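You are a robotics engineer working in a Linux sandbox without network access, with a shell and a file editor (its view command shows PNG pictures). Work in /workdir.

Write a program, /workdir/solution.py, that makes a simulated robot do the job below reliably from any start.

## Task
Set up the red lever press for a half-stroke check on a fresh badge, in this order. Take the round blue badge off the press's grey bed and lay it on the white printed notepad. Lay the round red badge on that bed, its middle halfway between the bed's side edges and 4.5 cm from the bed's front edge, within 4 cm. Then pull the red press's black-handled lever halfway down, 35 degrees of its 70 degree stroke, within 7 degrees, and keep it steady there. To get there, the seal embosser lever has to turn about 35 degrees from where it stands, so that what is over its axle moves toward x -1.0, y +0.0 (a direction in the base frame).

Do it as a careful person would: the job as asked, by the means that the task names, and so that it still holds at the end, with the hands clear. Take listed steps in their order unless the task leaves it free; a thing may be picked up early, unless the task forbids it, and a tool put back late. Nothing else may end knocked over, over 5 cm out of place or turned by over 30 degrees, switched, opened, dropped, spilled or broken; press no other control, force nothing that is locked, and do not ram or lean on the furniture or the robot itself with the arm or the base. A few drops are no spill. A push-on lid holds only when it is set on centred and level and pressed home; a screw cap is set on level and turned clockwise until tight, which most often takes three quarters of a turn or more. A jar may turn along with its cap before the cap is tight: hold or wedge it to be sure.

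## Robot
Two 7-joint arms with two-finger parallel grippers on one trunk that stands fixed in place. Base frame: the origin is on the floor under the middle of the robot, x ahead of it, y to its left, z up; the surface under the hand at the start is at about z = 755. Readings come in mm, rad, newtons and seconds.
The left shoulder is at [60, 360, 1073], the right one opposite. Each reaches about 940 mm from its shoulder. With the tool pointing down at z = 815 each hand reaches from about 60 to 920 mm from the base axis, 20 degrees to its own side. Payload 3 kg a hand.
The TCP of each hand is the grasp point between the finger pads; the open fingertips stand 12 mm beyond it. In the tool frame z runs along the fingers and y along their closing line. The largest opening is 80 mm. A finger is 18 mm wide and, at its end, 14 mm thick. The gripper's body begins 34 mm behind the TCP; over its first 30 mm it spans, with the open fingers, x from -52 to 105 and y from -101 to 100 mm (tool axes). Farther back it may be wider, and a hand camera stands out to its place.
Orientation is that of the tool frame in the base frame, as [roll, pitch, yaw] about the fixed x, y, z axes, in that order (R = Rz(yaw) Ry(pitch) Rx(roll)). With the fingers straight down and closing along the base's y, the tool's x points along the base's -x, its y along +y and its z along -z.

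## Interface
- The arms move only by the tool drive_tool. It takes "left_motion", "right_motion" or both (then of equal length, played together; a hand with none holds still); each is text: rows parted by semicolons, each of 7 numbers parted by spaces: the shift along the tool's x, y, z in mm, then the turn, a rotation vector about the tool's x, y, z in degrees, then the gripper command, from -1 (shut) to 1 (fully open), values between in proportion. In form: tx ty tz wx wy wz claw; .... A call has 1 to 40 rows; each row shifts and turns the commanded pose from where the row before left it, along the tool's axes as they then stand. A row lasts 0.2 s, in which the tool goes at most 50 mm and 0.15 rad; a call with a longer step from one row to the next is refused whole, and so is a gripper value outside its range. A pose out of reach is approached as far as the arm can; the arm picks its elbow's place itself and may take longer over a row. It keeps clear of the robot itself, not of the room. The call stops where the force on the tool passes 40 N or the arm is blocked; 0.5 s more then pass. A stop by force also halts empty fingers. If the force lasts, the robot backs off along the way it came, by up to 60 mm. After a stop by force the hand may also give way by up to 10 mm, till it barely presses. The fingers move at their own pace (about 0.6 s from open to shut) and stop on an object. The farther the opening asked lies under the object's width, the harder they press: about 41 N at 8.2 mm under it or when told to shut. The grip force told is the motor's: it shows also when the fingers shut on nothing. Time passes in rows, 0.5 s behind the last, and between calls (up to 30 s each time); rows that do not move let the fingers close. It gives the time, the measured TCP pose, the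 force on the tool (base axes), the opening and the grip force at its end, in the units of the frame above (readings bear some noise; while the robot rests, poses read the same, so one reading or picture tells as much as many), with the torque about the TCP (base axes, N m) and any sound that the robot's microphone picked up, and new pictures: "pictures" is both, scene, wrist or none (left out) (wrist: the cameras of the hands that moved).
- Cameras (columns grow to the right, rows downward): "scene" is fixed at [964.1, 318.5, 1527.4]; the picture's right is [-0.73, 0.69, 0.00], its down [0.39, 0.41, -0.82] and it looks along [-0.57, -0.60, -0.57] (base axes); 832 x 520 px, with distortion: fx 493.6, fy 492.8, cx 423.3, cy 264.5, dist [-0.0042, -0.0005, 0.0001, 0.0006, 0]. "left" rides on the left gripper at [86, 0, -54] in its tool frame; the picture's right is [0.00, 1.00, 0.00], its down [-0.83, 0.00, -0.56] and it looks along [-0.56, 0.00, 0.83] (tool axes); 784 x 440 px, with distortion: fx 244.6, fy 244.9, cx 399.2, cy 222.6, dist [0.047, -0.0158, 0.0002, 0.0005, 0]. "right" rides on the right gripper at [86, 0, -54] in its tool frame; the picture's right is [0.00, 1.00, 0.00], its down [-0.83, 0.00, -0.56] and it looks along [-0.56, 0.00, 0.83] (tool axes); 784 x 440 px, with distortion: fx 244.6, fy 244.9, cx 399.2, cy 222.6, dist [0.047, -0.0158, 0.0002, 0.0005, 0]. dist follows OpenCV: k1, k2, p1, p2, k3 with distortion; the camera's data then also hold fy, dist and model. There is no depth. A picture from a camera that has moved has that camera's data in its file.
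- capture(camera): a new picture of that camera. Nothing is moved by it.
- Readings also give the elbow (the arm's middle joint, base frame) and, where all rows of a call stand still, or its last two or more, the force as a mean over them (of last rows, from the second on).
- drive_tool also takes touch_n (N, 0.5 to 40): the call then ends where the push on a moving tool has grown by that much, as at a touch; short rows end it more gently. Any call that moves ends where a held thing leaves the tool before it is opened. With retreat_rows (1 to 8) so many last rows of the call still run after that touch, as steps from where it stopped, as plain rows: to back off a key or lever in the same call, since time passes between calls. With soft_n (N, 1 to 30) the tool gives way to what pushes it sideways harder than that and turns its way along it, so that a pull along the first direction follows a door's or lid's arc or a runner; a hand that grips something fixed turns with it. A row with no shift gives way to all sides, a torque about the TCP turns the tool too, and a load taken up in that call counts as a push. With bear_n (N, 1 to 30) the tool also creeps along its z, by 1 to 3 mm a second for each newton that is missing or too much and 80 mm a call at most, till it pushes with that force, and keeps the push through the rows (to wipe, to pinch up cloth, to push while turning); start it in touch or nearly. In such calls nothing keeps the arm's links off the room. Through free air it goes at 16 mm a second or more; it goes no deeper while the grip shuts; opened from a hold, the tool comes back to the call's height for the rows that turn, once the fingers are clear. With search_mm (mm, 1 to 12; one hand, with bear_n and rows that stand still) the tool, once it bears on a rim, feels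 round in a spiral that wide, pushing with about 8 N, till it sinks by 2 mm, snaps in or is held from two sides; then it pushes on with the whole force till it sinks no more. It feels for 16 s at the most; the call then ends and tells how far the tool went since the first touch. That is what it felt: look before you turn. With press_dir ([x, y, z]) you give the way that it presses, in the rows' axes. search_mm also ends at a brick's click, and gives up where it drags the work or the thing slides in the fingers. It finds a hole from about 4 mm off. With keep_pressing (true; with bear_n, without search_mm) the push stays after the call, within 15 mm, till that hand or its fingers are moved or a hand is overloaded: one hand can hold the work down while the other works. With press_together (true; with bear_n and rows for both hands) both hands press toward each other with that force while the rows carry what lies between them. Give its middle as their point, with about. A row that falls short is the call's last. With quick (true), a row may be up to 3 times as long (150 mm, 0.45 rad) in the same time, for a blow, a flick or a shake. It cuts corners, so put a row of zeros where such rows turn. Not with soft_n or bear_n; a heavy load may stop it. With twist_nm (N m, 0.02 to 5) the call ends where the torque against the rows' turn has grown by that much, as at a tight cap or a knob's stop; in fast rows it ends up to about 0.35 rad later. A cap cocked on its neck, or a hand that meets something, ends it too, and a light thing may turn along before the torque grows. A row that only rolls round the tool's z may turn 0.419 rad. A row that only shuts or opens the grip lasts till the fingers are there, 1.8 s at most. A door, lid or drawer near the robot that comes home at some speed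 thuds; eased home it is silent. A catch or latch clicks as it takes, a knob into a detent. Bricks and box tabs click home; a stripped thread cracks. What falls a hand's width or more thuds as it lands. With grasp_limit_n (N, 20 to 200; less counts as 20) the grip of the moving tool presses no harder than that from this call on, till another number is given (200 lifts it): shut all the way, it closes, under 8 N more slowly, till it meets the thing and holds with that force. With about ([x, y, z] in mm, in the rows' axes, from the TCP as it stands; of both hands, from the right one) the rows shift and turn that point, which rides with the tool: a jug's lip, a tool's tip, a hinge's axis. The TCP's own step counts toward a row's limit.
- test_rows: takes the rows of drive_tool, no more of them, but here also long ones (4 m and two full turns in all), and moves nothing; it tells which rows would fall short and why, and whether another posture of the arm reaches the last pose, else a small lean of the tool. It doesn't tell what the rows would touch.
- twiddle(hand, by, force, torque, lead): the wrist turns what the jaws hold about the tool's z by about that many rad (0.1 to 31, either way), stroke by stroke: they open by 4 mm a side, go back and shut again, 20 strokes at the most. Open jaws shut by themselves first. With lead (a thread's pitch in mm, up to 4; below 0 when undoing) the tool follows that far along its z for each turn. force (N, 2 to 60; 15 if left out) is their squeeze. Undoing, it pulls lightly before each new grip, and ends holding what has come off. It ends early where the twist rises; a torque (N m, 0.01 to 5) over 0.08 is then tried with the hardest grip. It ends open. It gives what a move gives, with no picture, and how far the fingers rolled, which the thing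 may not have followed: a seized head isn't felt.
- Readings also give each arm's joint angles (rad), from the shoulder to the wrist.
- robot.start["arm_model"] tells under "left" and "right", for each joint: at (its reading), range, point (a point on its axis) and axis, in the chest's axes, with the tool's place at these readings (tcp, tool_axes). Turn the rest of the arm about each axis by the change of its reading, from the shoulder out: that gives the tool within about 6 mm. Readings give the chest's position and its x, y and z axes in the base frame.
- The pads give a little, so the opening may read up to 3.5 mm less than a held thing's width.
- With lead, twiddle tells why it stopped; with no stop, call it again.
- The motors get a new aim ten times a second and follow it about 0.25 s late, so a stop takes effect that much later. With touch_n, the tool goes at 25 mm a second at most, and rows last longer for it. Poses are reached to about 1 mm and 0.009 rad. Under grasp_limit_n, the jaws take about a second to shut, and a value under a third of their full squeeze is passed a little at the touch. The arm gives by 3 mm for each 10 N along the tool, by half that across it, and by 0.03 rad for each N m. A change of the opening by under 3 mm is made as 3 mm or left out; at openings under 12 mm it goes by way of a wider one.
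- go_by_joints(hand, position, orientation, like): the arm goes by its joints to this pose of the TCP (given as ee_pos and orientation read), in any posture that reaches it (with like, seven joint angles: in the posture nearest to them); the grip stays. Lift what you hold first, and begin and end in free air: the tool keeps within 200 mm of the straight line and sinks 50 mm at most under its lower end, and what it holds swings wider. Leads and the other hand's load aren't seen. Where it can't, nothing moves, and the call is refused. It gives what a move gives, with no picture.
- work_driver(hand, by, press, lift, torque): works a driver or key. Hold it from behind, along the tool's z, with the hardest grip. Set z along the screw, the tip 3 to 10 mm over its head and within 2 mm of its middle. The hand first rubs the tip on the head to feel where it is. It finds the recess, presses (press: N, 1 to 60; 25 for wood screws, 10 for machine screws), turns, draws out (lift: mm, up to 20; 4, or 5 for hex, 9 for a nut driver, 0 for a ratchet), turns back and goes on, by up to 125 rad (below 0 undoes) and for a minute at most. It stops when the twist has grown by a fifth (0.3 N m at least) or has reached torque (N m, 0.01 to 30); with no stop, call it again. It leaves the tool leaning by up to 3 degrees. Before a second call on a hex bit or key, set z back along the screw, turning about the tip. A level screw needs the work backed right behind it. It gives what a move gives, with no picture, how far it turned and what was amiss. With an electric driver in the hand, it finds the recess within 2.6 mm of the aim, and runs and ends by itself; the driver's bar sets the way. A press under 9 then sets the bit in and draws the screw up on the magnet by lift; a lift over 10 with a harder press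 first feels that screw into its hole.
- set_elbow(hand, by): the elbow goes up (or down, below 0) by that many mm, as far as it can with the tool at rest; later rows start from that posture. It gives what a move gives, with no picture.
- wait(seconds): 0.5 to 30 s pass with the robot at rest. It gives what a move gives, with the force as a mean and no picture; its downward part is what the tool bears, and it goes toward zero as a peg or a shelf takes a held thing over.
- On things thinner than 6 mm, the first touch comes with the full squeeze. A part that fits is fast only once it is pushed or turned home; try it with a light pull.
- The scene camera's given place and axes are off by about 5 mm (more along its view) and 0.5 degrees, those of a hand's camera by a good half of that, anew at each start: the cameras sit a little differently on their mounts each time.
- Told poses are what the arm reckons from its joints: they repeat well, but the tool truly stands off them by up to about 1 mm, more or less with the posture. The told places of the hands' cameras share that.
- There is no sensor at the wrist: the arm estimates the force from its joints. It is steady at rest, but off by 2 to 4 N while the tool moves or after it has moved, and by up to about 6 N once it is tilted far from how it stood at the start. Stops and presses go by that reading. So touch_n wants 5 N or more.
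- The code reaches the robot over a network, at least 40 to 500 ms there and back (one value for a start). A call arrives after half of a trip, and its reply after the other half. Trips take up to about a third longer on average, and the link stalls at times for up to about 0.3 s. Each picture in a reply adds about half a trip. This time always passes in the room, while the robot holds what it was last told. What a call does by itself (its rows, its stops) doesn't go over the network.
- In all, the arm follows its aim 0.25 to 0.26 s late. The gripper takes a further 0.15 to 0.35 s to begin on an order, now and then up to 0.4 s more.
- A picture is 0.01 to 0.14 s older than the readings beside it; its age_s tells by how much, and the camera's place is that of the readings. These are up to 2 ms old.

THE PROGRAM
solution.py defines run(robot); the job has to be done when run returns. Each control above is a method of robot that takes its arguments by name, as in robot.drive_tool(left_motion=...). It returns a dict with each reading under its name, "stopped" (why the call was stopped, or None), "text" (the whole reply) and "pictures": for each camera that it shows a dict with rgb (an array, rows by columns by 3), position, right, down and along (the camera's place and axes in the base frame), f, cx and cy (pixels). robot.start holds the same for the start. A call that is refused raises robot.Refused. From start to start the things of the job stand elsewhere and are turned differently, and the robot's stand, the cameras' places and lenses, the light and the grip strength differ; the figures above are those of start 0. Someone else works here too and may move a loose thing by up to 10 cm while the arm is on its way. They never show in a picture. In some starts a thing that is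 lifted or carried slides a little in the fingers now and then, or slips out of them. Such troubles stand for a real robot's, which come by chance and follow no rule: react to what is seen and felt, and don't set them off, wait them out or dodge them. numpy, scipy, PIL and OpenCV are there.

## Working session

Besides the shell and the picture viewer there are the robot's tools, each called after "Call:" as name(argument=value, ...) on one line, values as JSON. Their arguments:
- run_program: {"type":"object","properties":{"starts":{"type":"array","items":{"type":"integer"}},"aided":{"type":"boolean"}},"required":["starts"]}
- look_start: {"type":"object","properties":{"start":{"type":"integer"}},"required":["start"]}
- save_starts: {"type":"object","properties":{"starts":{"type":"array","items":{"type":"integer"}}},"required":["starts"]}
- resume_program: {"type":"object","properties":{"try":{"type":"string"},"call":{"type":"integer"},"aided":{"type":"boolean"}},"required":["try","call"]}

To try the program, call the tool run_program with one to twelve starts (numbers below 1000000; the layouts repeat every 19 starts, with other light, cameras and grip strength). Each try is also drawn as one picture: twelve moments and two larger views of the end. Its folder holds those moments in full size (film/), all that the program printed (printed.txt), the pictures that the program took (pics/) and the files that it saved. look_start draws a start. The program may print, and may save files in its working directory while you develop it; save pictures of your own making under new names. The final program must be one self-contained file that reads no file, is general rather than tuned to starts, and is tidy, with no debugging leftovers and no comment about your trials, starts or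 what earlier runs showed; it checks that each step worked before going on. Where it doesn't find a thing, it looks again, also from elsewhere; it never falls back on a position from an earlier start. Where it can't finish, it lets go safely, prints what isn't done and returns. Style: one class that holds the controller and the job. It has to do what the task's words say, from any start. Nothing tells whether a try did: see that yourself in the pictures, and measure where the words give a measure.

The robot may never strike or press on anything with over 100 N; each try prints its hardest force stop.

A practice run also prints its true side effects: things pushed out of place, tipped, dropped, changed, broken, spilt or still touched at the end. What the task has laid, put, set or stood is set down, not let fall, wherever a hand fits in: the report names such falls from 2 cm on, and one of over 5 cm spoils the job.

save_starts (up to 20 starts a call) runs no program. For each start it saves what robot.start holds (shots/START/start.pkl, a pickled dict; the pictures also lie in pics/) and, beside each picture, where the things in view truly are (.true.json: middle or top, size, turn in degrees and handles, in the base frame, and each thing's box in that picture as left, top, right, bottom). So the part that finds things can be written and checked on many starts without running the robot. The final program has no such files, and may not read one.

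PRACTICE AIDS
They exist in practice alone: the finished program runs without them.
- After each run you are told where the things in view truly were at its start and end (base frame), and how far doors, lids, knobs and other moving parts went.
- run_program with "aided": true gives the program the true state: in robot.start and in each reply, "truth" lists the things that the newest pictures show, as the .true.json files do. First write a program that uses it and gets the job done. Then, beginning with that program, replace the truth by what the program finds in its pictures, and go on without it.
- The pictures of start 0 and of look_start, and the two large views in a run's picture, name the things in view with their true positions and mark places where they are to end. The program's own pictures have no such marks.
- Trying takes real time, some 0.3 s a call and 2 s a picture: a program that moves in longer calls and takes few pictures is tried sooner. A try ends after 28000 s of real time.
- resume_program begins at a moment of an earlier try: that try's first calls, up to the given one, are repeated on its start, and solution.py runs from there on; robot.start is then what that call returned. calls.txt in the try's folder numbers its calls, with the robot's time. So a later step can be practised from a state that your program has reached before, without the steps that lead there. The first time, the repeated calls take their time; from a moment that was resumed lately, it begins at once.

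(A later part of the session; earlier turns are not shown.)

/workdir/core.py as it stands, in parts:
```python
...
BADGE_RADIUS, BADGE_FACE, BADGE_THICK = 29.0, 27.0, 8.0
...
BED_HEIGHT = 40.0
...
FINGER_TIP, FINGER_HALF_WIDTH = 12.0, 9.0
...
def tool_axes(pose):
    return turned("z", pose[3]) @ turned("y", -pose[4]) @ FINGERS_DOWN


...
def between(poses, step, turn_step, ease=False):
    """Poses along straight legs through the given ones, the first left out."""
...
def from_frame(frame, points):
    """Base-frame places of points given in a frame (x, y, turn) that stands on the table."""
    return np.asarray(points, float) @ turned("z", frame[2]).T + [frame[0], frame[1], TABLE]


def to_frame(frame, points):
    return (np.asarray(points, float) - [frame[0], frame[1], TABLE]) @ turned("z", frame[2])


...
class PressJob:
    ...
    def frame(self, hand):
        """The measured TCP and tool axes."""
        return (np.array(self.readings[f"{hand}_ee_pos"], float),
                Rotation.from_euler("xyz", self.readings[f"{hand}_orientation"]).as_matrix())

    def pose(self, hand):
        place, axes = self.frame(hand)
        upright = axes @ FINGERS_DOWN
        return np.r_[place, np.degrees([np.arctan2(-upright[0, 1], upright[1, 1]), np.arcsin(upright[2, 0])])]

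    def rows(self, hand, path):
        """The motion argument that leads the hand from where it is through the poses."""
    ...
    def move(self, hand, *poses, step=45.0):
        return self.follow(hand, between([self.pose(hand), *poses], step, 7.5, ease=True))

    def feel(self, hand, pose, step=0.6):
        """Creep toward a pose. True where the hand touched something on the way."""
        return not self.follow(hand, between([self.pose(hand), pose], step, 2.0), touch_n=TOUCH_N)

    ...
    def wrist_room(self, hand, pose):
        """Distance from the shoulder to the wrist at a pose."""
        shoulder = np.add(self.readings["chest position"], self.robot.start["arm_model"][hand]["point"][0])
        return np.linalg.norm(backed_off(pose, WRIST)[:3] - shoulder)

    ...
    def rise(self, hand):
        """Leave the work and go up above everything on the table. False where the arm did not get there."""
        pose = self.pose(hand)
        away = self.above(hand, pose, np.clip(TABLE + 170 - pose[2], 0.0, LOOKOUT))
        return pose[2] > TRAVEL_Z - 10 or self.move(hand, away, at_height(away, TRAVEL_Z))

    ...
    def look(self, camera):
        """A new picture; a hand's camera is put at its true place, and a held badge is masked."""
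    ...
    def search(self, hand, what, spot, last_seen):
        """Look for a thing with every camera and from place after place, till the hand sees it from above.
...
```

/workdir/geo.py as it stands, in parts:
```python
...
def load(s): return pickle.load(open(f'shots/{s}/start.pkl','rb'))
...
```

```bash
cd /workdir && sed -n 300,535p core.py
```

```text
                                  options=dict(initial_simplex=simplex, xatol=0.1, fatol=5.0)).x
    return press, agreement(press)[1]


def fit_lever(pic, press):
    """The lever's angle, from where a side view shows its dark handle: (angle, quality)."""
    angles = np.arange(-8.0, 76.0, 0.5)
    reach = np.linspace(HANDLE_SPAN[0] + 8, HANDLE_SPAN[1] - 8, 15)
    offsets = np.array([-19.0, -7.0, 0.0, 7.0, 19.0])
    scores = []
    for angle in angles:
        line = from_frame(press, PIVOT + reach[:, None] * turned("y", -angle)[:, 2])
        across = np.cross(line - pic["position"], line[-1] - line[0])
        across /= np.linalg.norm(across, axis=1, keepdims=True)
        colours, seen = sample(pic, line[:, None] + across[:, None] * offsets[:, None])
        light = np.log(colours.max(-1) + 10.0)
        contrast = light[:, [0, -1]] - light[:, 1:-1].max(1, keepdims=True)
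        scores.append(np.mean(np.tanh(contrast / 0.5) * seen[:, [0, -1]], 0).min())
    scores = np.array(scores)
    peak = (scores >= min(0.8 * scores.max(), scores.max())) & (np.abs(angles - angles[scores.argmax()]) < 4)
    return angles[peak].mean(), scores.max()


def raised_points(pics, centre, half):
    """Points on things that stand up from the table, by a plane sweep through the first picture."""
    eye = pics[0]["position"]
    ground = level_grid(centre, TABLE, half, 2.0)
    shares = np.arange(0.0, 200.0, 6.0) / (eye[2] - TABLE)

    def detail(pic, points):
        colours, seen = sample(pic, points)
        light = cv2.GaussianBlur(np.log(colours + 25.0), (0, 0), 0.8)
        return light - cv2.GaussianBlur(light, (0, 0), 3.0), cv2.erode(seen.astype(np.uint8), np.ones((9, 9))) > 0

    reference, usable = detail(pics[0], ground)
    costs = []
    for share in shares:
        others = [detail(pic, ground + (eye - ground) * share) for pic in pics[1:]]
        mismatch = np.mean([np.abs(texture - reference).mean(-1) for texture, _ in others], 0)
        costs.append(np.where(np.all([seen for _, seen in others], 0), cv2.blur(mismatch, (7, 7)), np.inf))
    costs = np.array(costs)
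    flat, best, energy = costs[:3].min(0), costs.min(0), cv2.blur(np.abs(reference).mean(-1), (7, 7))
    raised = usable & np.isfinite(flat) & (best < 0.6 * flat) & (best < 0.55 * energy) & (energy > 0.025)
    raised = cv2.morphologyEx(raised.astype(np.uint8), cv2.MORPH_OPEN, np.ones((3, 3))) > 0
    points = (ground + (eye - ground) * shares[costs.argmin(0)][..., None])[raised]
    return np.unique(np.round(points / 6.0), axis=0) * 6.0


# ---------------------------------------------------------------- the job

class Unfinished(Exception):
    """A step could not be done."""


class PressJob:
    def __init__(self, robot):
        self.robot = robot
        self.readings = dict(robot.start)
        self.claw = {"left": OPEN, "right": OPEN}
        self.shift = {"left": np.zeros(3), "right": np.zeros(3)}
        self.press = None
        self.pad = None
        self.badge = {"blue": None, "red": None}
        self.clutter = np.zeros((0, 3))
        self.failed_grasps = []
        self.todo = ["lay the blue badge on the notepad", "lay the red badge on the bed", "set the lever to half stroke"]

    # ------------------------------------------------------------ controller

    def frame(self, hand):
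        """The measured TCP and tool axes."""
        return (np.array(self.readings[f"{hand}_ee_pos"], float),
                Rotation.from_euler("xyz", self.readings[f"{hand}_orientation"]).as_matrix())

    def pose(self, hand):
        place, axes = self.frame(hand)
        upright = axes @ FINGERS_DOWN
        return np.r_[place, np.degrees([np.arctan2(-upright[0, 1], upright[1, 1]), np.arcsin(upright[2, 0])])]

    def rows(self, hand, path):
        """The motion argument that leads the hand from where it is through the poses."""
        (place, axes), rows = self.frame(hand), []
        for pose in path:
            turn = Rotation.from_matrix(axes.T @ tool_axes(pose)).as_rotvec(degrees=True)
            rows.append(" ".join(f"{value:.3f}" for value in (*(pose[:3] - place) @ axes, *turn, self.claw[hand])))
            place, axes = pose[:3], tool_axes(pose)
        return {f"{hand}_motion": "; ".join(rows)}

    def follow(self, hand, path, **options):
        """Drive through the poses, one a row. False where the robot stopped on the way or fell short."""
        for first in range(0, len(path), 40):
            reply = self.robot.drive_tool(**self.rows(hand, path[first:first + 40]), **options)
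            self.readings.update(reply)
            if reply["stopped"]:
                return False
        return np.abs(self.pose(hand) - path[-1]).max() < 12.0

    def move(self, hand, *poses, step=45.0):
        return self.follow(hand, between([self.pose(hand), *poses], step, 7.5, ease=True))

    def feel(self, hand, pose, step=0.6):
        """Creep toward a pose. True where the hand touched something on the way."""
        return not self.follow(hand, between([self.pose(hand), pose], step, 2.0), touch_n=TOUCH_N)

    def grip(self, hand, claw):
        self.claw[hand] = claw
        self.readings.update(self.robot.drive_tool(**{f"{hand}_motion": f"0 0 0 0 0 0 {claw}"}))

    def holds(self, hand, width):
        return self.claw[hand] == SHUT and -7.0 < self.readings[f"{hand}_gripper_width"] - width < 3.0

    def wait(self, seconds):
        self.readings.update(self.robot.wait(seconds=seconds))

    def in_reach(self, hand, poses):
        path = between([self.pose(hand), *poses], 400.0, 45.0)
        try:
            return "every row is in reach" in self.robot.test_rows(**self.rows(hand, path))["text"]
        except self.robot.Refused:
            return False

    def wrist_room(self, hand, pose):
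        """Distance from the shoulder to the wrist at a pose."""
        shoulder = np.add(self.readings["chest position"], self.robot.start["arm_model"][hand]["point"][0])
        return np.linalg.norm(backed_off(pose, WRIST)[:3] - shoulder)

    def above(self, hand, pose, distance=LOOKOUT):
        """The pose drawn back along the fingers; where that cramps the arm, raised and set upright instead."""
        if self.at_press(pose) or self.wrist_room(hand, backed_off(pose, LOOKOUT)) > WRIST_ROOM + 20:
            return backed_off(pose, distance)
        return np.r_[pose[:2], pose[2] + distance, pose[3], pose[4] * max(0.0, 1.0 - distance / LOOKOUT)]

    def rise(self, hand):
        """Leave the work and go up above everything on the table. False where the arm did not get there."""
        pose = self.pose(hand)
        away = self.above(hand, pose, np.clip(TABLE + 170 - pose[2], 0.0, LOOKOUT))
        return pose[2] > TRAVEL_Z - 10 or self.move(hand, away, at_height(away, TRAVEL_Z))

    def travel(self, hand, pose):
        """Go to a pose by way of the free air above the table."""
        for _ in range(2):
            if self.rise(hand) and self.move(hand, at_height(pose, max(pose[2], TRAVEL_Z)), pose):
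                return
            if self.rise(hand) or self.pose(hand)[2] > TABLE + 160:
                self.swing_elbow_out(hand)
        raise Unfinished(f"the {hand} arm was stopped on its way")

    def park(self, hand):
        self.travel(hand, np.array([380.0, 340.0 if hand == "left" else -500.0, TRAVEL_Z + 40, 0.0, 0.0]))

    def swing_elbow_out(self, hand):
        """In free air, change the arm's posture to one that is not cramped lower down."""
        x, y, z = self.readings[f"{hand}_ee_pos"]
        with contextlib.suppress(self.robot.Refused):
            self.readings.update(self.robot.go_by_joints(hand=hand, position=[x, y, max(z, TRAVEL_Z)],
                                                         orientation=self.readings[f"{hand}_orientation"], like=ELBOW_OUT))

    # ------------------------------------------------------------ looking

    def look(self, camera):
        """A new picture; a hand's camera is put at its true place, and a held badge is masked."""
        pic = prepare(self.robot.capture(camera=camera)["pictures"][camera], camera != "scene")
        if camera != "scene":
            place, axes = self.frame(camera)
            pic["position"] = pic["position"] + axes @ self.shift[camera]
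            if self.claw[camera] == SHUT:
                held = project(pic, place + corners(((-32, 32), (-36, 36), (-4, 22))) @ axes.T)
                cv2.fillConvexPoly(pic["clear"], cv2.convexHull(held.astype(np.int32)), 0)
        return pic

    def calibrate(self, hand):
        """Park a hand and find its camera's true place from two pictures of its own fingers."""
        views = [(prepare(self.robot.start["pictures"][hand], True), *self.frame(hand))]
        self.park(hand)
        self.shift[hand] = camera_shift(views + [(self.look(hand), *self.frame(hand))])

    def overhead(self, spot):
        """A pose high up whose camera looks down on a spot."""
        return np.array([np.clip(spot[0] - 15, 300.0, 640.0), spot[1], TRAVEL_Z, 0.0, -12.0])

    def support(self, spot):
        """Height of the surface under a spot."""
        return TABLE + (BED_HEIGHT if self.at_press(spot) else PAD_THICK * self.on_pad(spot))

    def at_press(self, spot):
        return self.press is not None and bool(over(PRESS_BASE, to_frame(self.press, spot[:3])))

    def on_pad(self, spot, margin=0.0):
        return self.pad is not None and bool(over(PAD, to_frame(self.pad, spot), margin))

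    def spot_badge(self, pic, name, near, reach):
        """Note where a picture shows the badge, as the spot that it rests on. False if it doesn't."""
        best, quality = None, 0.5
        for level in (TABLE + BED_HEIGHT,) if self.press is None else (TABLE, TABLE + BED_HEIGHT):
            for centre, _ in badge_fits(pic, name, near, level + BADGE_THICK, reach):
                rest = level if self.press is None else self.support(centre)
                centre, fit = fit_badge(pic, name, np.r_[centre[:2], rest + BADGE_THICK])
                if abs(rest - level) < BED_HEIGHT / 2 and fit > quality:
                    best, quality = np.r_[centre[:2], rest], fit
        if best is not None:
            self.badge[name] = best
        return best is not None

    def spot_pad(self, pic, near, reach):
        pad, quality = fit_pad(pic, near, reach)
        if quality > 0.55:
            self.pad = pad
        return quality > 0.55

    def search(self, hand, what, spot, last_seen):
        """Look for a thing with every camera and from place after place, till the hand sees it from above.

        spot(picture, near, reach) notes the thing if the picture shows it; last_seen() is its noted place.
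        """
        sweep = [(x, y) for x in (430.0, 620.0) for y in ((0, 250, -200) if hand == "left" else (-400, -150, -600))]
        for lookout in [None] + sweep:
            if lookout is not None:
                self.travel(hand, self.overhead(lookout))
            cameras = [hand] if lookout is not None else [hand, OTHER[hand], "scene"]
            if any(spot(self.look(camera), WORK_CENTRE, WORK_REACH) for camera in cameras):
                self.travel(hand, self.overhead(last_seen()))
                if spot(self.look(hand), last_seen(), 120.0):
                    return
        raise Unfinished(f"the {what} was not found")

    def find_badge(self, hand, name):
        self.search(hand, f"{name} badge", lambda *view: self.spot_badge(view[0], name, *view[1:]), lambda: self.badge[name])

    def find_pad(self, hand):
        self.search(hand, "notepad", self.spot_pad, lambda: self.pad)

    def find_press(self):
        """Find the press by the blue badge on its bed, and measure it from the front."""
        self.find_badge("right", "blue")
        guess = np.r_[self.badge["blue"][:2] - BADGE_SEAT[:2], 0.0]
        for back, side, height in ((40.0, 0.0, 260.0), (60.0, -40.0, 330.0), (80.0, 30.0, 290.0)):
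```

```bash
cd /workdir && cut -c1-260 runs/010_start49/log.txt | sed -n 1,110p; ls runs/010_start49 runs/010_start49/film
```

```text
#1 t3.5 l n14 [] p[380.0, 339.5, 1244.8] F[1.2, 0.3, -1.0] w80.0 q[0.48, -0.77, -0.26, 2.28, -0.18, 1.61, 0.28] 
  TRUTH blue badge blank [446.0, -150.0, 799.0] tilt 0
  TRUTH pad of statements [392.0, -444.0, 758.0] tilt 0
  TRUTH red badge blank [328.0, -95.0, 759.0] tilt 0
#2 capture left
  look(left) -> {..}  cpu 0.0
    camera_shift -> [-0.3, 3.9, 3.3] cpu 0.1
#3 t5.7 r n6 [] p[379.8, -500.9, 1244.5] F[0.8, 0.0, 0.7] w80.0 q[-0.18, -0.66, -0.16, 2.23, -0.1, 1.56, -0.31] 
#4 capture right
  look(right) -> {..}  cpu 0.0
    camera_shift -> [-3.0, 1.8, 0.3] cpu 0.1
#5 capture right
  look(right) -> {..}  cpu 0.0
  spot_badge({..},blue,[520.0, -120.0, 755.0],480.00) -> True [444.7, -150.1, 795.0] cpu 0.2
#6 t9.8 r n13 [] p[430.4, -149.2, 1204.6] F[-0.8, -2.0, 0.8] w80.0 q[0.03, -0.32, 0.37, 2.02, 0.19, 1.63, 0.36] 
#7 capture right
  look(right) -> {..}  cpu 0.0
  spot_badge({..},blue,[444.7, -150.1, 795.0],120.00) -> True [444.3, -150.3, 795.0] cpu 0.0
  search(right,blue badge,fn,fn) -> None  cpu 0.2
#8 t12.9 r n11 [] p[359.8, -151.5, 1015.0] F[0.5, -1.9, 1.9] w80.0 q[0.12, -0.61, 0.52, 2.76, 0.32, 0.87, 0.38] 
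#9 capture right
  look(right) -> {..}  cpu 0.0
    fit_press -> ([403.7, -148.9, -0.3],0.64) cpu 0.2
#10 capture right
  look(right) -> {..}  cpu 0.0
    fit_pad -> ([390.3, -442.2, 51.0],0.93) cpu 1.0
#11 t16.8 r n8 [] p[360.0, -151.8, 1205.2] F[0.7, -0.1, 2.6] w80.0 q[0.09, -0.73, 0.39, 2.35, 0.23, 1.4, 0.37] 
#12 t19.7 r n11 [] p[374.7, -442.1, 1205.0] F[-0.7, 0.1, 1.3] w80.0 q[-0.08, -0.61, -0.1, 2.27, -0.09, 1.68, -0.17] 
#13 capture right
  look(right) -> {..}  cpu 0.0
    fit_pad -> ([389.1, -443.8, 51.0],0.92) cpu 0.1
  search(right,notepad,fn,fn) -> None  cpu 1.2
#14 capture right
  look(right) -> {..}  cpu 0.0
#15 t21.6 r n3 [] p[374.4, -361.3, 1204.3] F[-0.9, -2.0, 0.8] w80.0 q[-0.03, -0.63, 0.02, 2.29, 0.0, 1.68, -0.02] 
#16 capture right
  look(right) -> {..}  cpu 0.0
#17 t23.4 r n4 [] p[305.0, -442.6, 1205.1] F[-0.2, -0.1, 0.1] w80.0 q[-0.09, -0.82, -0.12, 2.4, -0.12, 1.76, -0.18] 
#18 capture right
  look(right) -> {..}  cpu 0.0
#19 capture right
  look(right) -> {..}  cpu 0.0
  spot_badge({..},blue,[520.0, -120.0, 755.0],480.00) -> True [444.7, -150.1, 795.0] cpu 0.1
#20 t27.5 r n12 [] p[428.6, -149.0, 1204.7] F[-0.4, -1.8, 0.0] w80.0 q[0.08, -0.32, 0.34, 2.02, 0.18, 1.62, 0.37] 
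#21 capture right
  look(right) -> {..}  cpu 0.0
  spot_badge({..},blue,[444.7, -150.1, 795.0],120.00) -> True [444.3, -150.1, 795.0] cpu 0.0
  search(right,blue badge,fn,fn) -> None  cpu 0.2
#22 t31.6 r n0 ['joints'] p[428.2, -148.9, 1205.1] F[-1.2, -0.9, 0.4] w80.0 q[-1.3, 0.74, 2.15, 2.0, -0.42, 1.72, 0.99] 
#23 t34.2 r n10 [] p[408.2, -149.6, 934.5] F[0.2, 0.1, 2.0] w80.0 q[-1.44, 0.61, 1.91, 2.73, -1.17, 0.76, 1.41] 
#24 capture right
  look(right) -> {..}  cpu 0.0
  spot_badge({..},blue,[444.3, -150.1, 795.0],130.00) -> True [444.7, -149.4, 795.0] cpu 0.0
#25 t35.8 r n3 [] p[430.5, -149.4, 852.6] F[0.5, -1.2, 0.2] w80.0 q[-0.94, 0.45, 1.31, 2.64, -1.4, 0.52, 1.6] 
  TRUTH blue badge blank [452.0, -151.0, 799.0] tilt 0
#26 capture right
  TRUTH blue badge blank [497.0, -154.0, 799.0] tilt 0
  look(right) -> {..}  cpu 0.0
  spot_badge({..},blue,[444.3, -150.1, 795.0],130.00) -> True [460.4, -150.9, 795.0] cpu 0.0
#27 t37.4 r n3 [] p[407.6, -150.3, 934.0] F[0.6, 0.3, -0.8] w80.0 q[-1.46, 0.6, 1.92, 2.73, -1.16, 0.74, 1.41] 
  TRUTH blue badge blank [528.0, -156.0, 799.0] tilt 0
#28 capture right
  look(right) -> {..}  cpu 0.0
  spot_badge({..},blue,[444.3, -150.1, 795.0],130.00) -> True [525.5, -155.6, 795.0] cpu 0.0
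#29 t38.6 r n1 [] p[411.0, -149.0, 934.9] F[-1.3, -0.7, 1.1] w80.0 q[-1.45, 0.59, 1.92, 2.72, -1.16, 0.74, 1.41] 
#30 capture right
  look(right) -> {..}  cpu 0.0
  spot_badge({..},blue,[525.5, -155.6, 795.0],130.00) -> True [525.7, -155.4, 795.0] cpu 0.0
#31 t40.2 r n3 [] p[432.6, -149.8, 852.1] F[0.2, -0.1, 2.4] w80.0 q[-0.93, 0.44, 1.29, 2.63, -1.37, 0.51, 1.56] 
#32 capture right
  look(right) -> {..}  cpu 0.0
  spot_badge({..},blue,[525.5, -155.6, 795.0],130.00) -> True [525.2, -155.8, 795.0] cpu 0.0
#33 t42.2 r n10 [] p[410.0, -190.9, 878.4] F[0.2, -0.7, 1.2] w80.0 q[-1.41, 0.48, 1.73, 2.83, -2.0, 0.64, 2.07] 
#34 t48.2 r n27 ['touch_n'] p[498.0, -207.1, 823.9] F[0.5, -0.9, 1.0] w80.0 q[-1.18, 1.09, 1.28, 2.66, -2.44, 1.06, 1.87] 
#35 t52.0 r n19 ['touch_n'] p[497.7, -206.8, 817.9] F[0.4, -0.7, 2.4] w80.0 q[-1.16, 1.09, 1.26, 2.65, -2.44, 1.07, 1.88] STOP stopped in row 16 (right hand): the force on the tool changed by as much as was asked; the commanded pose now 
#36 t56.9 r n21 ['bear_n', 'press_dir'] p[417.2, -206.6, 809.8] F[5.4, -1.0, 8.2] w80.0 q[-1.22, 1.05, 1.27, 2.86, -2.52, 1.18, 2.02] 
  TRUTH blue badge blank [524.0, -156.0, 799.0] tilt 0
#37 t59.7 r n7 [] p[402.2, -205.7, 881.9] F[-1.1, -0.6, 0.9] w80.0 q[-1.52, 1.57, 1.39, 3.02, -2.48, 1.52, 1.53] 
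  draw_out(right,[525.2, -155.8, 795.0]) -> None  cpu 0.0
#38 t60.6 r n6 [] p[402.2, -205.6, 881.8] F[-1.4, -0.6, 1.1] w80.0 q[-1.52, 1.57, 1.39, 3.02, -2.48, 1.52, 1.53] 
  pick(right,blue) -> False  cpu 0.4
#39 t61.5 r n12 [] p[402.2, -205.6, 881.8] F[-1.2, -0.6, 1.0] w80.0 q[-1.52, 1.57, 1.39, 3.02, -2.48, 1.52, 1.53] 
#40 capture right
  look(right) -> {..}  cpu 0.0
    fit_pad -> ([597.1, 204.4, 177.0],0.50) cpu 0.9
#41 capture left
  look(left) -> {..}  cpu 0.0
    fit_pad -> ([394.2, -453.2, 57.0],0.52) cpu 0.8
#42 capture scene
  look(scene) -> {..}  cpu 0.0
    fit_pad -> ([634.0, -264.0, 90.0],0.62) cpu 0.8
#43 t65.4 r n12 [] p[402.2, -205.6, 881.8] F[-1.2, -0.5, 0.8] w80.0 q[-1.52, 1.57, 1.39, 3.02, -2.48, 1.52, 1.53] 
#44 t66.3 r n12 [] p[402.2, -205.6, 881.8] F[-1.2, -0.6, 1.1] w80.0 q[-1.52, 1.57, 1.39, 3.02, -2.48, 1.52, 1.53] 
#45 t67.2 r n12 [] p[402.2, -205.6, 881.8] F[-1.4, -0.5, 0.9] w80.0 q[-1.52, 1.57, 1.39, 3.02, -2.48, 1.52, 1.53] 
#46 t68.0 r n12 [] p[402.2, -205.6, 881.8] F[-1.2, -0.5, 0.8] w80.0 q[-1.52, 1.57, 1.39, 3.02, -2.48, 1.52, 1.53] 
#47 t68.9 r n12 [] p[402.2, -205.6, 881.8] F[-1.3, -0.4, 1.1] w80.0 q[-1.52, 1.57, 1.39, 3.02, -2.48, 1.52, 1.53] 
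runs/010_start49:
calls.txt
film
film.png
log.txt
pics
printed.txt
solution.py

runs/010_start49/film:
00_0s.png
01_6s.png
02_13s.png
03_20s.png
04_27s.png
05_34s.png
06_48s.png
07_57s.png
08_63s.png
09_64s.png
10_69s.png
11_69s.png
```

View /workdir/runs/010_start49/film/06_48s.png

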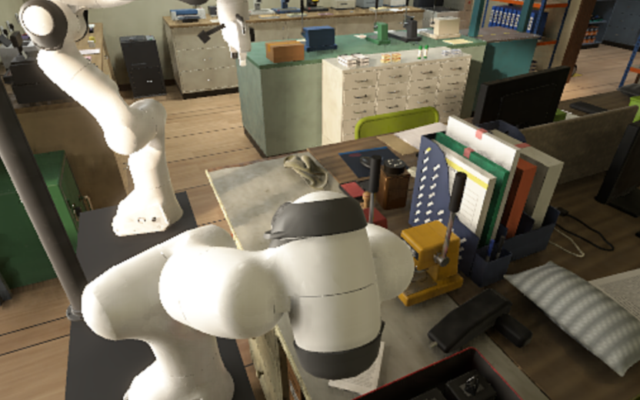

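```bash
cd /workdir && grep -l draw_out runs/*/log.txt | while read f; do echo == $f; grep -B8 -A0 "draw_out" $f | cut -c1-200 | grep -v "look\|capture"; done | head -120; cat runs/010_start49/calls.txt | sed -n 30,40p | cut -c1-200
```

```text
== runs/005_start10/log.txt
#32 t40.2 r n10 [] p[571.3, -224.0, 825.6] F[-2.4, -0.7, 1.9] w80.1 q[-1.21, 1.33, 1.28, 2.48, -2.46, 1.09, 1.6] 
#33 t42.5 r n8 ['touch_n'] p[601.2, -222.9, 824.7] F[-1.5, -1.0, 1.4] w80.1 q[-1.16, 1.35, 1.27, 2.39, -2.43, 1.06, 1.56] 
#34 t44.5 r n8 ['touch_n'] p[602.0, -223.5, 818.1] F[-0.3, -1.9, 0.9] w80.1 q[-1.15, 1.36, 1.26, 2.38, -2.45, 1.06, 1.57] STOP stopped in row 7 (right hand): the force on the tool changed by as much a
  TRUTH blue badge blank [629.0, -177.0, 799.0] tilt 0
#35 t49.4 r n21 ['bear_n', 'press_dir'] p[517.9, -222.8, 817.4] F[3.3, -0.8, 8.3] w80.1 q[-1.26, 1.29, 1.26, 2.63, -2.5, 1.13, 1.7] 
  TRUTH blue badge blank [545.0, -177.0, 799.0] tilt 0
#36 t51.2 r n6 [] p[504.8, -222.7, 886.0] F[0.1, -2.3, -0.3] w80.1 q[-1.37, 1.22, 1.48, 2.72, -2.3, 1.16, 1.63] 
  TRUTH blue badge blank [544.0, -177.0, 799.0] tilt 0
  draw_out(right,[630.8, -178.6, 795.0]) -> None  cpu 0.0
== runs/005_start11/log.txt
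  spot_badge({..},blue,[497.3, -167.3, 795.0],130.00) -> True [497.9, -167.5, 795.0] cpu 0.0
#32 t36.5 r n9 [] p[419.6, -180.2, 872.7] F[1.5, -0.4, 0.2] w79.9 q[-0.47, -0.01, 0.8, 2.71, -1.78, 0.15, 2.07] 
#33 t42.3 r n24 ['touch_n'] p[491.2, -211.7, 823.8] F[0.1, 0.5, 3.0] w79.9 q[-1.19, 1.04, 1.28, 2.68, -2.44, 1.04, 1.89] 
#34 t44.1 r n8 ['touch_n'] p[491.5, -212.5, 817.9] F[-0.1, 0.5, 3.2] w79.9 q[-1.21, 1.12, 1.26, 2.68, -2.47, 1.08, 1.85] STOP stopped in row 6 (right hand): the force on the tool changed by as much as
#35 t47.5 r n14 ['bear_n', 'press_dir'] p[439.6, -211.0, 817.7] F[2.6, -0.2, 7.1] w79.9 q[-1.26, 1.09, 1.28, 2.82, -2.51, 1.14, 1.93] 
  TRUTH blue badge blank [446.0, -166.0, 799.0] tilt 0
#36 t50.2 r n7 [] p[405.9, -213.1, 882.0] F[0.4, 0.0, 1.3] w79.9 q[-1.54, 1.54, 1.39, 3.02, -2.48, 1.48, 1.53] 
  TRUTH blue badge blank [446.0, -168.0, 799.0] tilt 0
  draw_out(right,[497.9, -167.5, 795.0]) -> None  cpu 0.0
== runs/005_start9/log.txt
  spot_badge({..},blue,[579.4, -171.2, 795.0],130.00) -> True [581.4, -169.9, 795.0] cpu 0.0
#32 t37.8 r n10 [] p[523.0, -125.6, 826.0] F[0.6, -0.9, -1.7] w80.1 q[1.5, 0.74, -0.87, 2.6, 0.05, -0.48, 0.88] 
#33 t40.0 r n8 ['touch_n'] p[550.7, -124.8, 823.9] F[-1.0, -0.9, -2.5] w80.1 q[1.41, 0.76, -0.84, 2.52, 0.01, -0.46, 0.87] 
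#34 t42.0 r n8 ['touch_n'] p[551.4, -124.4, 818.4] F[0.0, -0.4, -1.6] w80.1 q[1.4, 0.77, -0.83, 2.51, 0.01, -0.47, 0.87] STOP stopped in row 7 (right hand): the force on the tool changed by as much as
  TRUTH blue badge blank [577.0, -172.0, 799.0] tilt 0
#35 t47.0 r n22 ['bear_n', 'press_dir'] p[468.6, -123.7, 817.8] F[2.9, -0.5, 7.0] w80.1 q[1.64, 0.74, -0.86, 2.72, 0.18, -0.53, 0.87] 
  TRUTH blue badge blank [495.0, -171.0, 799.0] tilt 0
#36 t48.7 r n6 [] p[455.7, -126.1, 884.8] F[1.0, -1.8, -1.9] w80.1 q[1.93, 0.53, -1.13, 2.82, 0.28, -0.4, 0.7] 
  draw_out(right,[581.4, -169.9, 795.0]) -> None  cpu 0.0
== runs/006_start2/log.txt
  spot_badge({..},blue,[571.8, -154.8, 795.0],130.00) -> True [572.5, -154.7, 795.0] cpu 0.1
#34 t59.3 r n10 [] p[519.0, -209.6, 826.2] F[0.0, 2.2, 1.7] w80.1 q[-1.17, -1.3, 1.97, 2.5, 2.39, 0.55, -0.98] 
#35 t61.7 r n8 ['touch_n'] p[549.0, -208.3, 824.3] F[-0.7, 0.5, 1.7] w80.1 q[-1.25, -1.33, 1.96, 2.42, 2.36, 0.57, -0.97] 
#36 t64.5 r n12 ['touch_n'] p[548.6, -208.0, 818.4] F[0.7, 0.9, 2.0] w80.1 q[-1.26, -1.35, 1.98, 2.41, 2.39, 0.56, -0.97] STOP stopped in row 10 (right hand): the force on the tool changed by as much 
#37 t69.3 r n20 ['bear_n', 'press_dir'] p[471.2, -207.4, 817.7] F[1.0, 1.5, 8.0] w80.1 q[-1.03, -1.28, 2.02, 2.6, 2.49, 0.51, -0.97] 
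  TRUTH blue badge blank [496.0, -153.0, 799.0] tilt 0
#38 t71.4 r n6 [] p[453.7, -208.0, 885.5] F[-0.5, 0.8, 0.5] w80.1 q[-0.89, -1.1, 1.82, 2.71, 2.22, 0.43, -0.91] 
  draw_out(right,[572.5, -154.7, 795.0]) -> None  cpu 0.0
== runs/007_start20/log.txt
  spot_badge({..},blue,[616.6, -196.9, 795.0],130.00) -> True [616.7, -196.8, 795.0] cpu 0.1
#35 t44.0 r n10 [] p[569.7, -141.9, 826.1] F[-1.3, 0.0, -0.8] w80.0 q[-0.82, 0.98, 1.18, 2.37, -2.28, 0.97, 1.93] 
#36 t46.3 r n8 ['touch_n'] p[600.4, -143.6, 823.6] F[-0.9, -0.1, -0.2] w80.0 q[-0.79, 1.01, 1.16, 2.27, -2.27, 0.93, 1.88] 
#37 t48.8 r n11 ['touch_n'] p[599.7, -142.5, 818.5] F[0.1, 0.1, 2.0] w80.0 q[-0.78, 1.02, 1.14, 2.27, -2.28, 0.93, 1.88] STOP stopped in row 9 (right hand): the force on the tool changed by as much as
#38 t53.3 r n19 ['bear_n', 'press_dir'] p[528.9, -142.4, 818.0] F[3.7, 0.2, 7.3] w80.0 q[-0.83, 0.94, 1.19, 2.47, -2.31, 1.0, 2.01] 
  TRUTH blue badge blank [544.0, -198.0, 799.0] tilt 0
#39 t55.4 r n7 [] p[502.9, -143.8, 884.5] F[0.2, 0.5, -2.4] w80.0 q[-1.05, 0.98, 1.46, 2.6, -2.17, 1.09, 1.89] 
  TRUTH blue badge blank [543.0, -198.0, 799.0] tilt 0
  draw_out(right,[616.7, -196.8, 795.0]) -> None  cpu 0.0
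== runs/010_start33/log.txt
  spot_badge({..},blue,[629.2, -120.4, 795.0],130.00) -> True [632.1, -118.7, 795.0] cpu 0.1
#33 t39.2 r n10 [] p[570.8, -73.6, 825.5] F[-2.4, -0.9, 0.4] w80.0 q[-0.53, 0.87, 1.08, 2.24, -2.14, 0.93, 2.03] 
#34 t41.4 r n8 ['touch_n'] p[599.8, -73.3, 824.8] F[-1.8, -0.6, 0.0] w80.0 q[-0.51, 0.91, 1.05, 2.16, -2.14, 0.9, 1.98] 
#35 t44.9 r n20 ['touch_n'] p[601.4, -73.3, 818.3] F[-0.1, -1.0, 0.8] w80.0 q[-0.49, 0.92, 1.03, 2.15, -2.15, 0.91, 1.99] STOP stopped in row 15 (right hand): the force on the tool changed by as much 
#36 t49.9 r n22 ['bear_n', 'press_dir'] p[517.3, -71.9, 817.8] F[4.6, -0.5, 8.4] w80.0 q[-0.61, 0.96, 1.18, 2.39, -2.22, 1.1, 2.08] 
  TRUTH blue badge blank [545.0, -118.0, 800.0] tilt 2
#37 t51.7 r n6 [] p[503.3, -74.0, 884.9] F[-1.0, -2.0, -0.1] w80.0 q[-0.82, 1.04, 1.44, 2.49, -2.12, 1.21, 1.94] 
  TRUTH blue badge blank [545.0, -119.0, 799.0] tilt 0
  draw_out(right,[632.1, -118.7, 795.0]) -> None  cpu 0.0
== runs/010_start41/log.txt
  spot_badge({..},blue,[543.6, -121.1, 795.0],130.00) -> True [544.7, -121.2, 795.0] cpu 0.1
#33 t44.4 r n9 [] p[509.5, -76.7, 825.2] F[0.8, -0.6, -0.1] w80.0 q[-0.72, 1.11, 1.27, 2.44, -2.26, 1.22, 1.99] 
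#34 t46.7 r n8 ['touch_n'] p[539.1, -76.0, 824.2] F[0.5, 0.7, -1.6] w80.0 q[-0.7, 1.12, 1.25, 2.36, -2.26, 1.18, 1.95] 
#35 t50.3 r n19 ['touch_n'] p[538.9, -76.0, 817.5] F[1.8, 0.1, 0.6] w80.0 q[-0.69, 1.12, 1.23, 2.36, -2.28, 1.17, 1.95] STOP stopped in row 15 (right hand): the force on the tool changed by as much as
#36 t53.6 r n13 ['bear_n', 'press_dir'] p[491.4, -75.7, 816.7] F[4.5, 0.3, 6.2] w80.0 q[-0.7, 1.09, 1.25, 2.48, -2.28, 1.23, 2.03] 
  TRUTH blue badge blank [497.0, -121.0, 799.0] tilt 0
#37 t55.7 r n7 [] p[456.4, -76.7, 885.6] F[0.8, 0.1, -1.4] w80.0 q[-0.85, 1.09, 1.5, 2.61, -2.11, 1.32, 1.98] 
  TRUTH blue badge blank [497.0, -122.0, 799.0] tilt 0
  draw_out(right,[544.7, -121.2, 795.0]) -> None  cpu 0.0
== runs/010_start49/log.txt
  spot_badge({..},blue,[525.5, -155.6, 795.0],130.00) -> True [525.2, -155.8, 795.0] cpu 0.0
#33 t42.2 r n10 [] p[410.0, -190.9, 878.4] F[0.2, -0.7, 1.2] w80.0 q[-1.41, 0.48, 1.73, 2.83, -2.0, 0.64, 2.07] 
#34 t48.2 r n27 ['touch_n'] p[498.0, -207.1, 823.9] F[0.5, -0.9, 1.0] w80.0 q[-1.18, 1.09, 1.28, 2.66, -2.44, 1.06, 1.87] 
#35 t52.0 r n19 ['touch_n'] p[497.7, -206.8, 817.9] F[0.4, -0.7, 2.4] w80.0 q[-1.16, 1.09, 1.26, 2.65, -2.44, 1.07, 1.88] STOP stopped in row 16 (right hand): the force on the tool changed by as much 
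#36 t56.9 r n21 ['bear_n', 'press_dir'] p[417.2, -206.6, 809.8] F[5.4, -1.0, 8.2] w80.0 q[-1.22, 1.05, 1.27, 2.86, -2.52, 1.18, 2.02] 
  TRUTH blue badge blank [524.0, -156.0, 799.0] tilt 0
#37 t59.7 r n7 [] p[402.2, -205.7, 881.9] F[-1.1, -0.6, 0.9] w80.0 q[-1.52, 1.57, 1.39, 3.02, -2.48, 1.52, 1.53] 
  draw_out(right,[525.2, -155.8, 795.0]) -> None  cpu 0.0
30 38.7 s capture
31 40.2 s drive_tool
32 40.4 s capture
33 42.2 s drive_tool
34 48.2 s drive_tool
35 52.0 s drive_tool
36 56.9 s drive_tool
37 59.7 s drive_tool
38 60.6 s drive_tool
39 61.5 s drive_tool
40 61.6 s capture
```

```bash
cd /workdir && cat core.py > solution.py && cat >> solution.py <<'EOF'

def run(robot):
    j = PressJob(robot)
    j.press = np.array([403.7, -148.9, -0.3])
    hand = 'right'
    def finger_at(along, lift, lean, side, yy=12.0, yaw=0.0):
        att = np.r_[j.press[2] + yaw, lean]
        tip = tool_axes(np.r_[0, 0, 0, att]) @ [FINGER_HALF_WIDTH, -45.0 * side, FINGER_TIP]
        return np.r_[from_frame(j.press, (along, side * yy, BED_HEIGHT + BADGE_THICK + lift)) - tip, att]
    def tip(side):
        p, a = j.frame(hand)
        return to_frame(j.press, p + a @ [9, -45 * side, 12]).round(1)
    for side in (-1, 1):
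        j.move(hand, finger_at(40, 20, 15, side), step=20)
        for lean in (38, 42, 45, 48):
            j.move(hand, finger_at(70, 10, 33, side), finger_at(80, 4 + (lean - 38) * 1.5, lean, side), step=10)
            t = j.feel(hand, finger_at(86, 3 + (lean - 38) * 1.0, lean, side), step=1.0) or j.feel(hand, finger_at(112, 3 + max(0, lean - 44), lean, side), step=0.7)
            print(side, lean, t, tip(side), j.readings['right_force'], j.readings['right_wrist_torque'], np.round(j.readings['right_joint angles'], 2))
            j.look(hand); j.look('left')
            j.move(hand, finger_at(80, 4 + (lean - 38) * 1.5, lean, side), step=10)
        j.move(hand, finger_at(70, 10, 33, side), finger_at(40, 20, 15, side), step=20)
EOF
```

```text
(no output)
```

Call:
resume_program(try="010_start49", call=31, aided=true)

```text
start 49: the program ran to its end; ended at 145 s after 52 calls; force stops 0; side effects: none; picture: runs/011_start49/film.png
truly, at the start (base frame, mm): blue badge blank middle [446.0, -150.0, 799.0], turned -90.0 degrees; pad of statements middle [392.0, -444.0, 758.0], turned -40.0 degrees; red badge blank middle [328.0, -95.0, 759.0], turned 29.0 degrees; seal embosser bed top [491.0, -150.0, 795.0], turned -90.0 degrees; seal embosser lever middle [550.0, -204.0, 1010.0], turned to 0.0 degrees (shut 0.0, open 70.0); badge press lever middle [670.0, -354.0, 1013.0], turned to 0.0 degrees (shut 0.0, open 70.0)
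truly, at the end (base frame, mm): blue badge blank middle [528.0, -156.0, 799.0], turned -91.0 degrees; pad of statements middle [392.0, -444.0, 758.0], turned -40.0 degrees; red badge blank middle [328.0, -95.0, 759.0], turned 29.0 degrees; seal embosser bed top [491.0, -150.0, 795.0], turned -90.0 degrees; seal embosser lever middle [550.0, -204.0, 1010.0], turned to 0.0 degrees (shut 0.0, open 70.0); seal embosser ram middle [530.0, -150.0, 837.0], slid to -1.0 (shut -1.0, open 31.0); seal embosser middle [520.0, -150.0, 838.0], turned -90.0 degrees; cream cabinet top drawer key middle [271.0, 2.0, 684.0], turned to -0.0 degrees (shut 0.0, open 90.0); red membership book middle [585.0, 115.0, 757.0], turned -90.0 degrees; cream cabinet top drawer middle [415.0, -7.0, 590.0], slid to 0.0 (shut 0.0, open 285.0); badge press ram middle [650.0, -290.0, 840.0], slid to -1.0 (shut -1.0, open 31.0); badge press middle [670.0, -290.0, 839.0], turned -90.0 degrees; paid stamp middle [710.0, 80.0, 794.0], turned -90.0 degrees; brown toner carton middle [455.0, -294.0, 515.0], turned -90.0 degrees; badge press lever middle [670.0, -354.0, 1013.0], turned to 0.0 degrees (shut 0.0, open 70.0); pad of order forms middle [825.0, -183.0, 909.0], turned -90.0 degrees
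truly, parts that move: seal embosser lever turns from 0 (shut) to 70 (open) degrees: 0 at the start, 0 to 0 on the way, 0 at the end; badge press lever turns from 0 (shut) to 70 (open) degrees: 0 at the start, 0 to 0 on the way, 0 at the end; seal embosser ram slides from -1 (shut) to 31 (open) mm: -1 at the start, -1 to -1 on the way, -1 at the end; badge press ram slides from -1 (shut) to 31 (open) mm: -1 at the start, -1 to -1 on the way, -1 at the end; cream cabinet top drawer key turns from 0 (shut) to 90 (open) degrees: -0 at the start, -0 to -0 on the way, -0 at the end; cream cabinet top drawer slides from 0 (shut) to 285 (open) mm: 0 at the start, 0 to 0 on the way, 0 at the end
-1 38 True [ 99.8 -13.1  51. ] [-1.8, -1.9, -0.7] [0.17, -0.02, 0.31] [-1.14  1.03  1.27  2.61 -2.33  0.98  1.84]
-1 42 True [102.7 -12.3  51.2] [-0.6, -0.8, -0.3] [0.12, 0.27, 0.17] [-1.16  1.09  1.27  2.63 -2.44  1.05  1.86]
-1 45 True [100.1 -11.5  54.1] [-0.1, -0.9, 2.2] [0.25, 0.26, 0.1] [-1.18  1.11  1.27  2.66 -2.51  1.09  1.89]
-1 48 True [ 96.6 -11.5  58.1] [-1.2, -0.9, 0.2] [0.16, 0.12, 0.13] [-1.19  1.12  1.27  2.69 -2.58  1.14  1.92]
1 38 True [99.5 11.7 51.2] [-0.8, -0.5, 0.1] [0.03, 0.1, 0.01] [-0.78  1.1   1.28  2.46 -2.21  1.16  1.94]
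1 42 True [102.4  13.   51.4] [-0.7, -1.9, -0.8] [0.41, 0.15, 0.19] [-0.78  1.18  1.29  2.48 -2.31  1.27  1.96]
1 45 True [99.8 11.7 54.2] [0.3, 0.0, 2.2] [0.09, 0.24, 0.03] [-0.8   1.18  1.28  2.51 -2.37  1.3   1.98]
1 48 True [98.2 11.7 56.3] [-0.5, 0.3, 1.0] [0.05, 0.19, 0.06] [-0.8   1.19  1.28  2.54 -2.43  1.34  2.  ]
```

```bash
cd /workdir && python3 - <<'EOF'
import re,glob,json
for f in sorted(glob.glob('runs/*/log.txt')):
    L=open(f).read().split('\n')
    if not any('draw_out' in l for l in L): continue
    st=int(f.split('start')[1].split('/')[0])%19
    T=json.load(open(glob.glob(f'shots/{st}/**/*scene*.true.json',recursive=True)[0]))
    T=T if isinstance(T,list) else T.get('things',T)
    b=[t for t in T if 'blue badge' in t['name']]
    first=[l for l in L if 'TRUTH blue' in l][0]
    b0=eval(re.search(r'\[.*?\]',first)[0]); org=(b0[0]-41,b0[1])
    i=[k for k,l in enumerate(L) if "'bear_n'" in l][0]
    tr=[eval(re.search(r'\[.*?\]',l)[0]) for l in L[:i-2] if 'TRUTH blue' in l][-1]
    touch=[l for l in L[:i] if l.startswith('#')][-1]
    p=eval(re.search(r' p(\[.*?\])',touch)[1])
    est=[l for l in L if 'fit_press' in l][0]
    print(f, 'badge', tr[0]-org[0], tr[1]-org[1], 'tip', round(p[0]+1.3-org[0],1), 'tcp y', round(p[1]-org[1],1), 'org',org, est.strip()[:45])
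EOF
```

```text
runs/005_start10/log.txt badge 124.0 -28.0 tip 98.3 tcp y -73.5 org (505.0, -150.0) fit_press -> ([507.1, -149.7, -0.2],0.49) cpu
runs/005_start11/log.txt badge 93.0 -18.0 tip 87.8 tcp y -62.5 org (405.0, -150.0) fit_press -> ([404.9, -148.9, -0.0],0.45) cpu
runs/005_start9/log.txt badge 123.0 28.0 tip 97.7 tcp y 75.6 org (455.0, -200.0) fit_press -> ([457.1, -198.7, -0.3],0.71) cpu
runs/006_start2/log.txt badge 118.0 -3.0 tip 94.9 tcp y -58.0 org (455.0, -150.0) fit_press -> ([454.8, -151.2, -0.1],0.63) cpu
runs/007_start20/log.txt badge 109.0 2.0 tip 96.0 tcp y 57.5 org (505.0, -200.0) fit_press -> ([504.7, -199.6, -0.1],0.71) cpu
runs/010_start33/log.txt badge 124.0 30.0 tip 97.7 tcp y 76.7 org (505.0, -150.0) fit_press -> ([505.4, -150.3, -0.5],0.62) cpu
runs/010_start41/log.txt badge 89.0 28.0 tip 85.2 tcp y 74.0 org (455.0, -150.0) fit_press -> ([456.5, -148.6, -0.4],0.53) cpu
runs/010_start49/log.txt badge 123.0 -6.0 tip 94.0 tcp y -56.8 org (405.0, -150.0) fit_press -> ([403.7, -148.9, -0.3],0.64) cpu
```

```bash
cd /workdir && cat core.py > solution.py && cat >> solution.py <<'EOF'

def run(robot):
    j = PressJob(robot)
    j.press = np.array([403.7, -148.9, -0.3])
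    hand = 'right'
    def show(tag, ok):
        print(tag, ok, j.pose(hand).round(1), np.round(j.readings['right_joint angles'], 2), round(j.wrist_room(hand, j.pose(hand))), j.readings['text'][:260].replace('\n', ' '))
    p = j.pose(hand)
    show('start', None)
    show('upright', j.move(hand, np.r_[p[:4], 0.0], step=20))
    p = j.pose(hand)
    show('rise', j.rise(hand))
    show('fwd', j.move(hand, j.pose(hand) + [40, 0, 0, 0, 0], step=20))
    show('rise', j.rise(hand))
EOF
```

```text
(no output)
```

Call:
resume_program(try="010_start49", call=37, aided=false)

```text
start 49: the program ran to its end; ended at 64 s after 4 calls; force stops 0; side effects: none; picture: runs/012_start49/film.png
truly, at the start (base frame, mm): blue badge blank middle [446.0, -150.0, 799.0], turned -90.0 degrees; pad of statements middle [392.0, -444.0, 758.0], turned -40.0 degrees; red badge blank middle [328.0, -95.0, 759.0], turned 29.0 degrees; seal embosser bed top [491.0, -150.0, 795.0], turned -90.0 degrees; seal embosser lever middle [550.0, -204.0, 1010.0], turned to 0.0 degrees (shut 0.0, open 70.0); badge press lever middle [670.0, -354.0, 1013.0], turned to 0.0 degrees (shut 0.0, open 70.0)
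truly, at the end (base frame, mm): blue badge blank middle [524.0, -156.0, 799.0], turned -92.0 degrees; pad of statements middle [392.0, -444.0, 758.0], turned -40.0 degrees; red badge blank middle [328.0, -95.0, 759.0], turned 29.0 degrees; seal embosser bed top [491.0, -150.0, 795.0], turned -90.0 degrees; seal embosser lever middle [550.0, -204.0, 1010.0], turned to 0.0 degrees (shut 0.0, open 70.0); seal embosser ram middle [530.0, -150.0, 837.0], slid to -1.0 (shut -1.0, open 31.0); seal embosser middle [520.0, -150.0, 838.0], turned -90.0 degrees; badge press ram middle [650.0, -290.0, 840.0], slid to -1.0 (shut -1.0, open 31.0); badge press middle [670.0, -290.0, 839.0], turned -90.0 degrees; badge press lever middle [670.0, -354.0, 1013.0], turned to 0.0 degrees (shut 0.0, open 70.0); cream cabinet top drawer key middle [271.0, 2.0, 684.0], turned to -0.0 degrees (shut 0.0, open 90.0); cream cabinet top drawer middle [415.0, -7.0, 590.0], slid to 0.0 (shut 0.0, open 285.0); red membership book middle [585.0, 115.0, 757.0], turned -90.0 degrees; pad of order forms middle [825.0, -183.0, 909.0], turned -90.0 degrees; black glue gun middle [680.0, -500.0, 788.0], turned -82.0 degrees; paid stamp middle [710.0, 80.0, 794.0], turned -90.0 degrees
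truly, parts that move: seal embosser lever turns from 0 (shut) to 70 (open) degrees: 0 at the start, 0 to 0 on the way, 0 at the end; badge press lever turns from 0 (shut) to 70 (open) degrees: 0 at the start, 0 to 0 on the way, 0 at the end; seal embosser ram slides from -1 (shut) to 31 (open) mm: -1 at the start, -1 to -1 on the way, -1 at the end; badge press ram slides from -1 (shut) to 31 (open) mm: -1 at the start, -1 to -1 on the way, -1 at the end; cream cabinet top drawer key turns from 0 (shut) to 90 (open) degrees: -0 at the start, -0 to -0 on the way, -0 at the end; cream cabinet top drawer slides from 0 (shut) to 285 (open) mm: 0 at the start, 0 to 0 on the way, 0 at the end
start None [ 4.022e+02 -2.057e+02  8.818e+02  1.000e-01  4.170e+01] [-1.52  1.57  1.39  3.02 -2.48  1.52  1.53] 259 clock: 59.7 left_ee_pos: [380.1, 339.7, 1244.8] left_orientation: [-3.142, 0.0, -3.141] left_force: [1.7, 1.3, -0.3] left_wrist_torque: [-0.12, 0.18, 0.08] left_gripper_width: 80.0 left_finger_force: 0.1 left_joint angles: [0.473, -0.768, -0.262, 2.281, -0.182
upright False [ 4.023e+02 -2.055e+02  8.818e+02  2.000e-01  4.040e+01] [-1.53  1.62  1.38  3.02 -2.47  1.54  1.5 ] 261 clock: 60.8 left_ee_pos: [380.0, 339.9, 1244.8] left_orientation: [-3.142, 0.0, -3.141] left_force: [1.3, 1.4, 0.0] left_wrist_torque: [-0.16, 0.12, 0.09] left_gripper_width: 80.0 left_finger_force: 0.1 left_joint angles: [0.473, -0.77, -0.262, 2.281, -0.182, 
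rise False [ 4.022e+02 -2.056e+02  8.817e+02  1.000e-01  4.050e+01] [-1.53  1.62  1.38  3.02 -2.47  1.54  1.5 ] 261 clock: 61.7 left_ee_pos: [380.0, 339.9, 1244.8] left_orientation: [-3.142, 0.0, -3.141] left_force: [1.3, 1.3, 0.0] left_wrist_torque: [-0.15, 0.11, 0.09] left_gripper_width: 80.0 left_finger_force: 0.1 left_joint angles: [0.473, -0.768, -0.262, 2.281, -0.182,
fwd True [ 442.7 -205.7  881.6    0.    40.4] [-1.45  1.51  1.44  2.9  -2.39  1.42  1.54] 295 clock: 63.0 left_ee_pos: [379.9, 339.8, 1244.9] left_orientation: [-3.142, 0.0, -3.141] left_force: [1.2, 1.2, 0.4] left_wrist_torque: [-0.12, 0.1, 0.11] left_gripper_width: 80.0 left_finger_force: 0.0 left_joint angles: [0.473, -0.77, -0.262, 2.281, -0.182, 1
rise False [ 4.313e+02 -2.053e+02  8.939e+02  2.000e-01  4.040e+01] [-1.47  1.48  1.49  2.93 -2.34  1.42  1.56] 284 clock: 63.8 left_ee_pos: [380.0, 340.0, 1244.8] left_orientation: [-3.142, 0.0, -3.141] left_force: [1.2, 1.8, -0.1] left_wrist_torque: [-0.24, 0.03, 0.04] left_gripper_width: 80.0 left_finger_force: 0.0 left_joint angles: [0.473, -0.768, -0.262, 2.281, -0.182
```

```bash
cd /workdir && cat core.py > solution.py && cat >> solution.py <<'EOF'

def run(robot):
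    j = PressJob(robot)
    j.press = np.array([403.7, -148.9, -0.3])
    hand = 'right'
    np.set_printoptions(suppress=True)
    def show(tag, ok):
        t = j.readings['text']
        print(tag, ok, j.pose(hand).round(1), np.round(j.readings['right_joint angles'], 2), j.readings['right_elbow'], round(j.wrist_room(hand, j.pose(hand))), t[t.find('chest axes') + 70:][:300].replace('\n', ' '))
    p = j.pose(hand)
    show('start', None)
    print(robot.test_rows(**j.rows(hand, between([p, np.r_[p[:4], 0.0]], 20, 7.5)))['text'][:600])
    show('fwd', j.move(hand, j.pose(hand) + [40, 0, 0, 0, 0], step=20))
    p = j.pose(hand)
    show('upright', j.move(hand, np.r_[p[:4], 10.0], step=20))
    show('rise', j.rise(hand))
EOF
```

```text
(no output)
```

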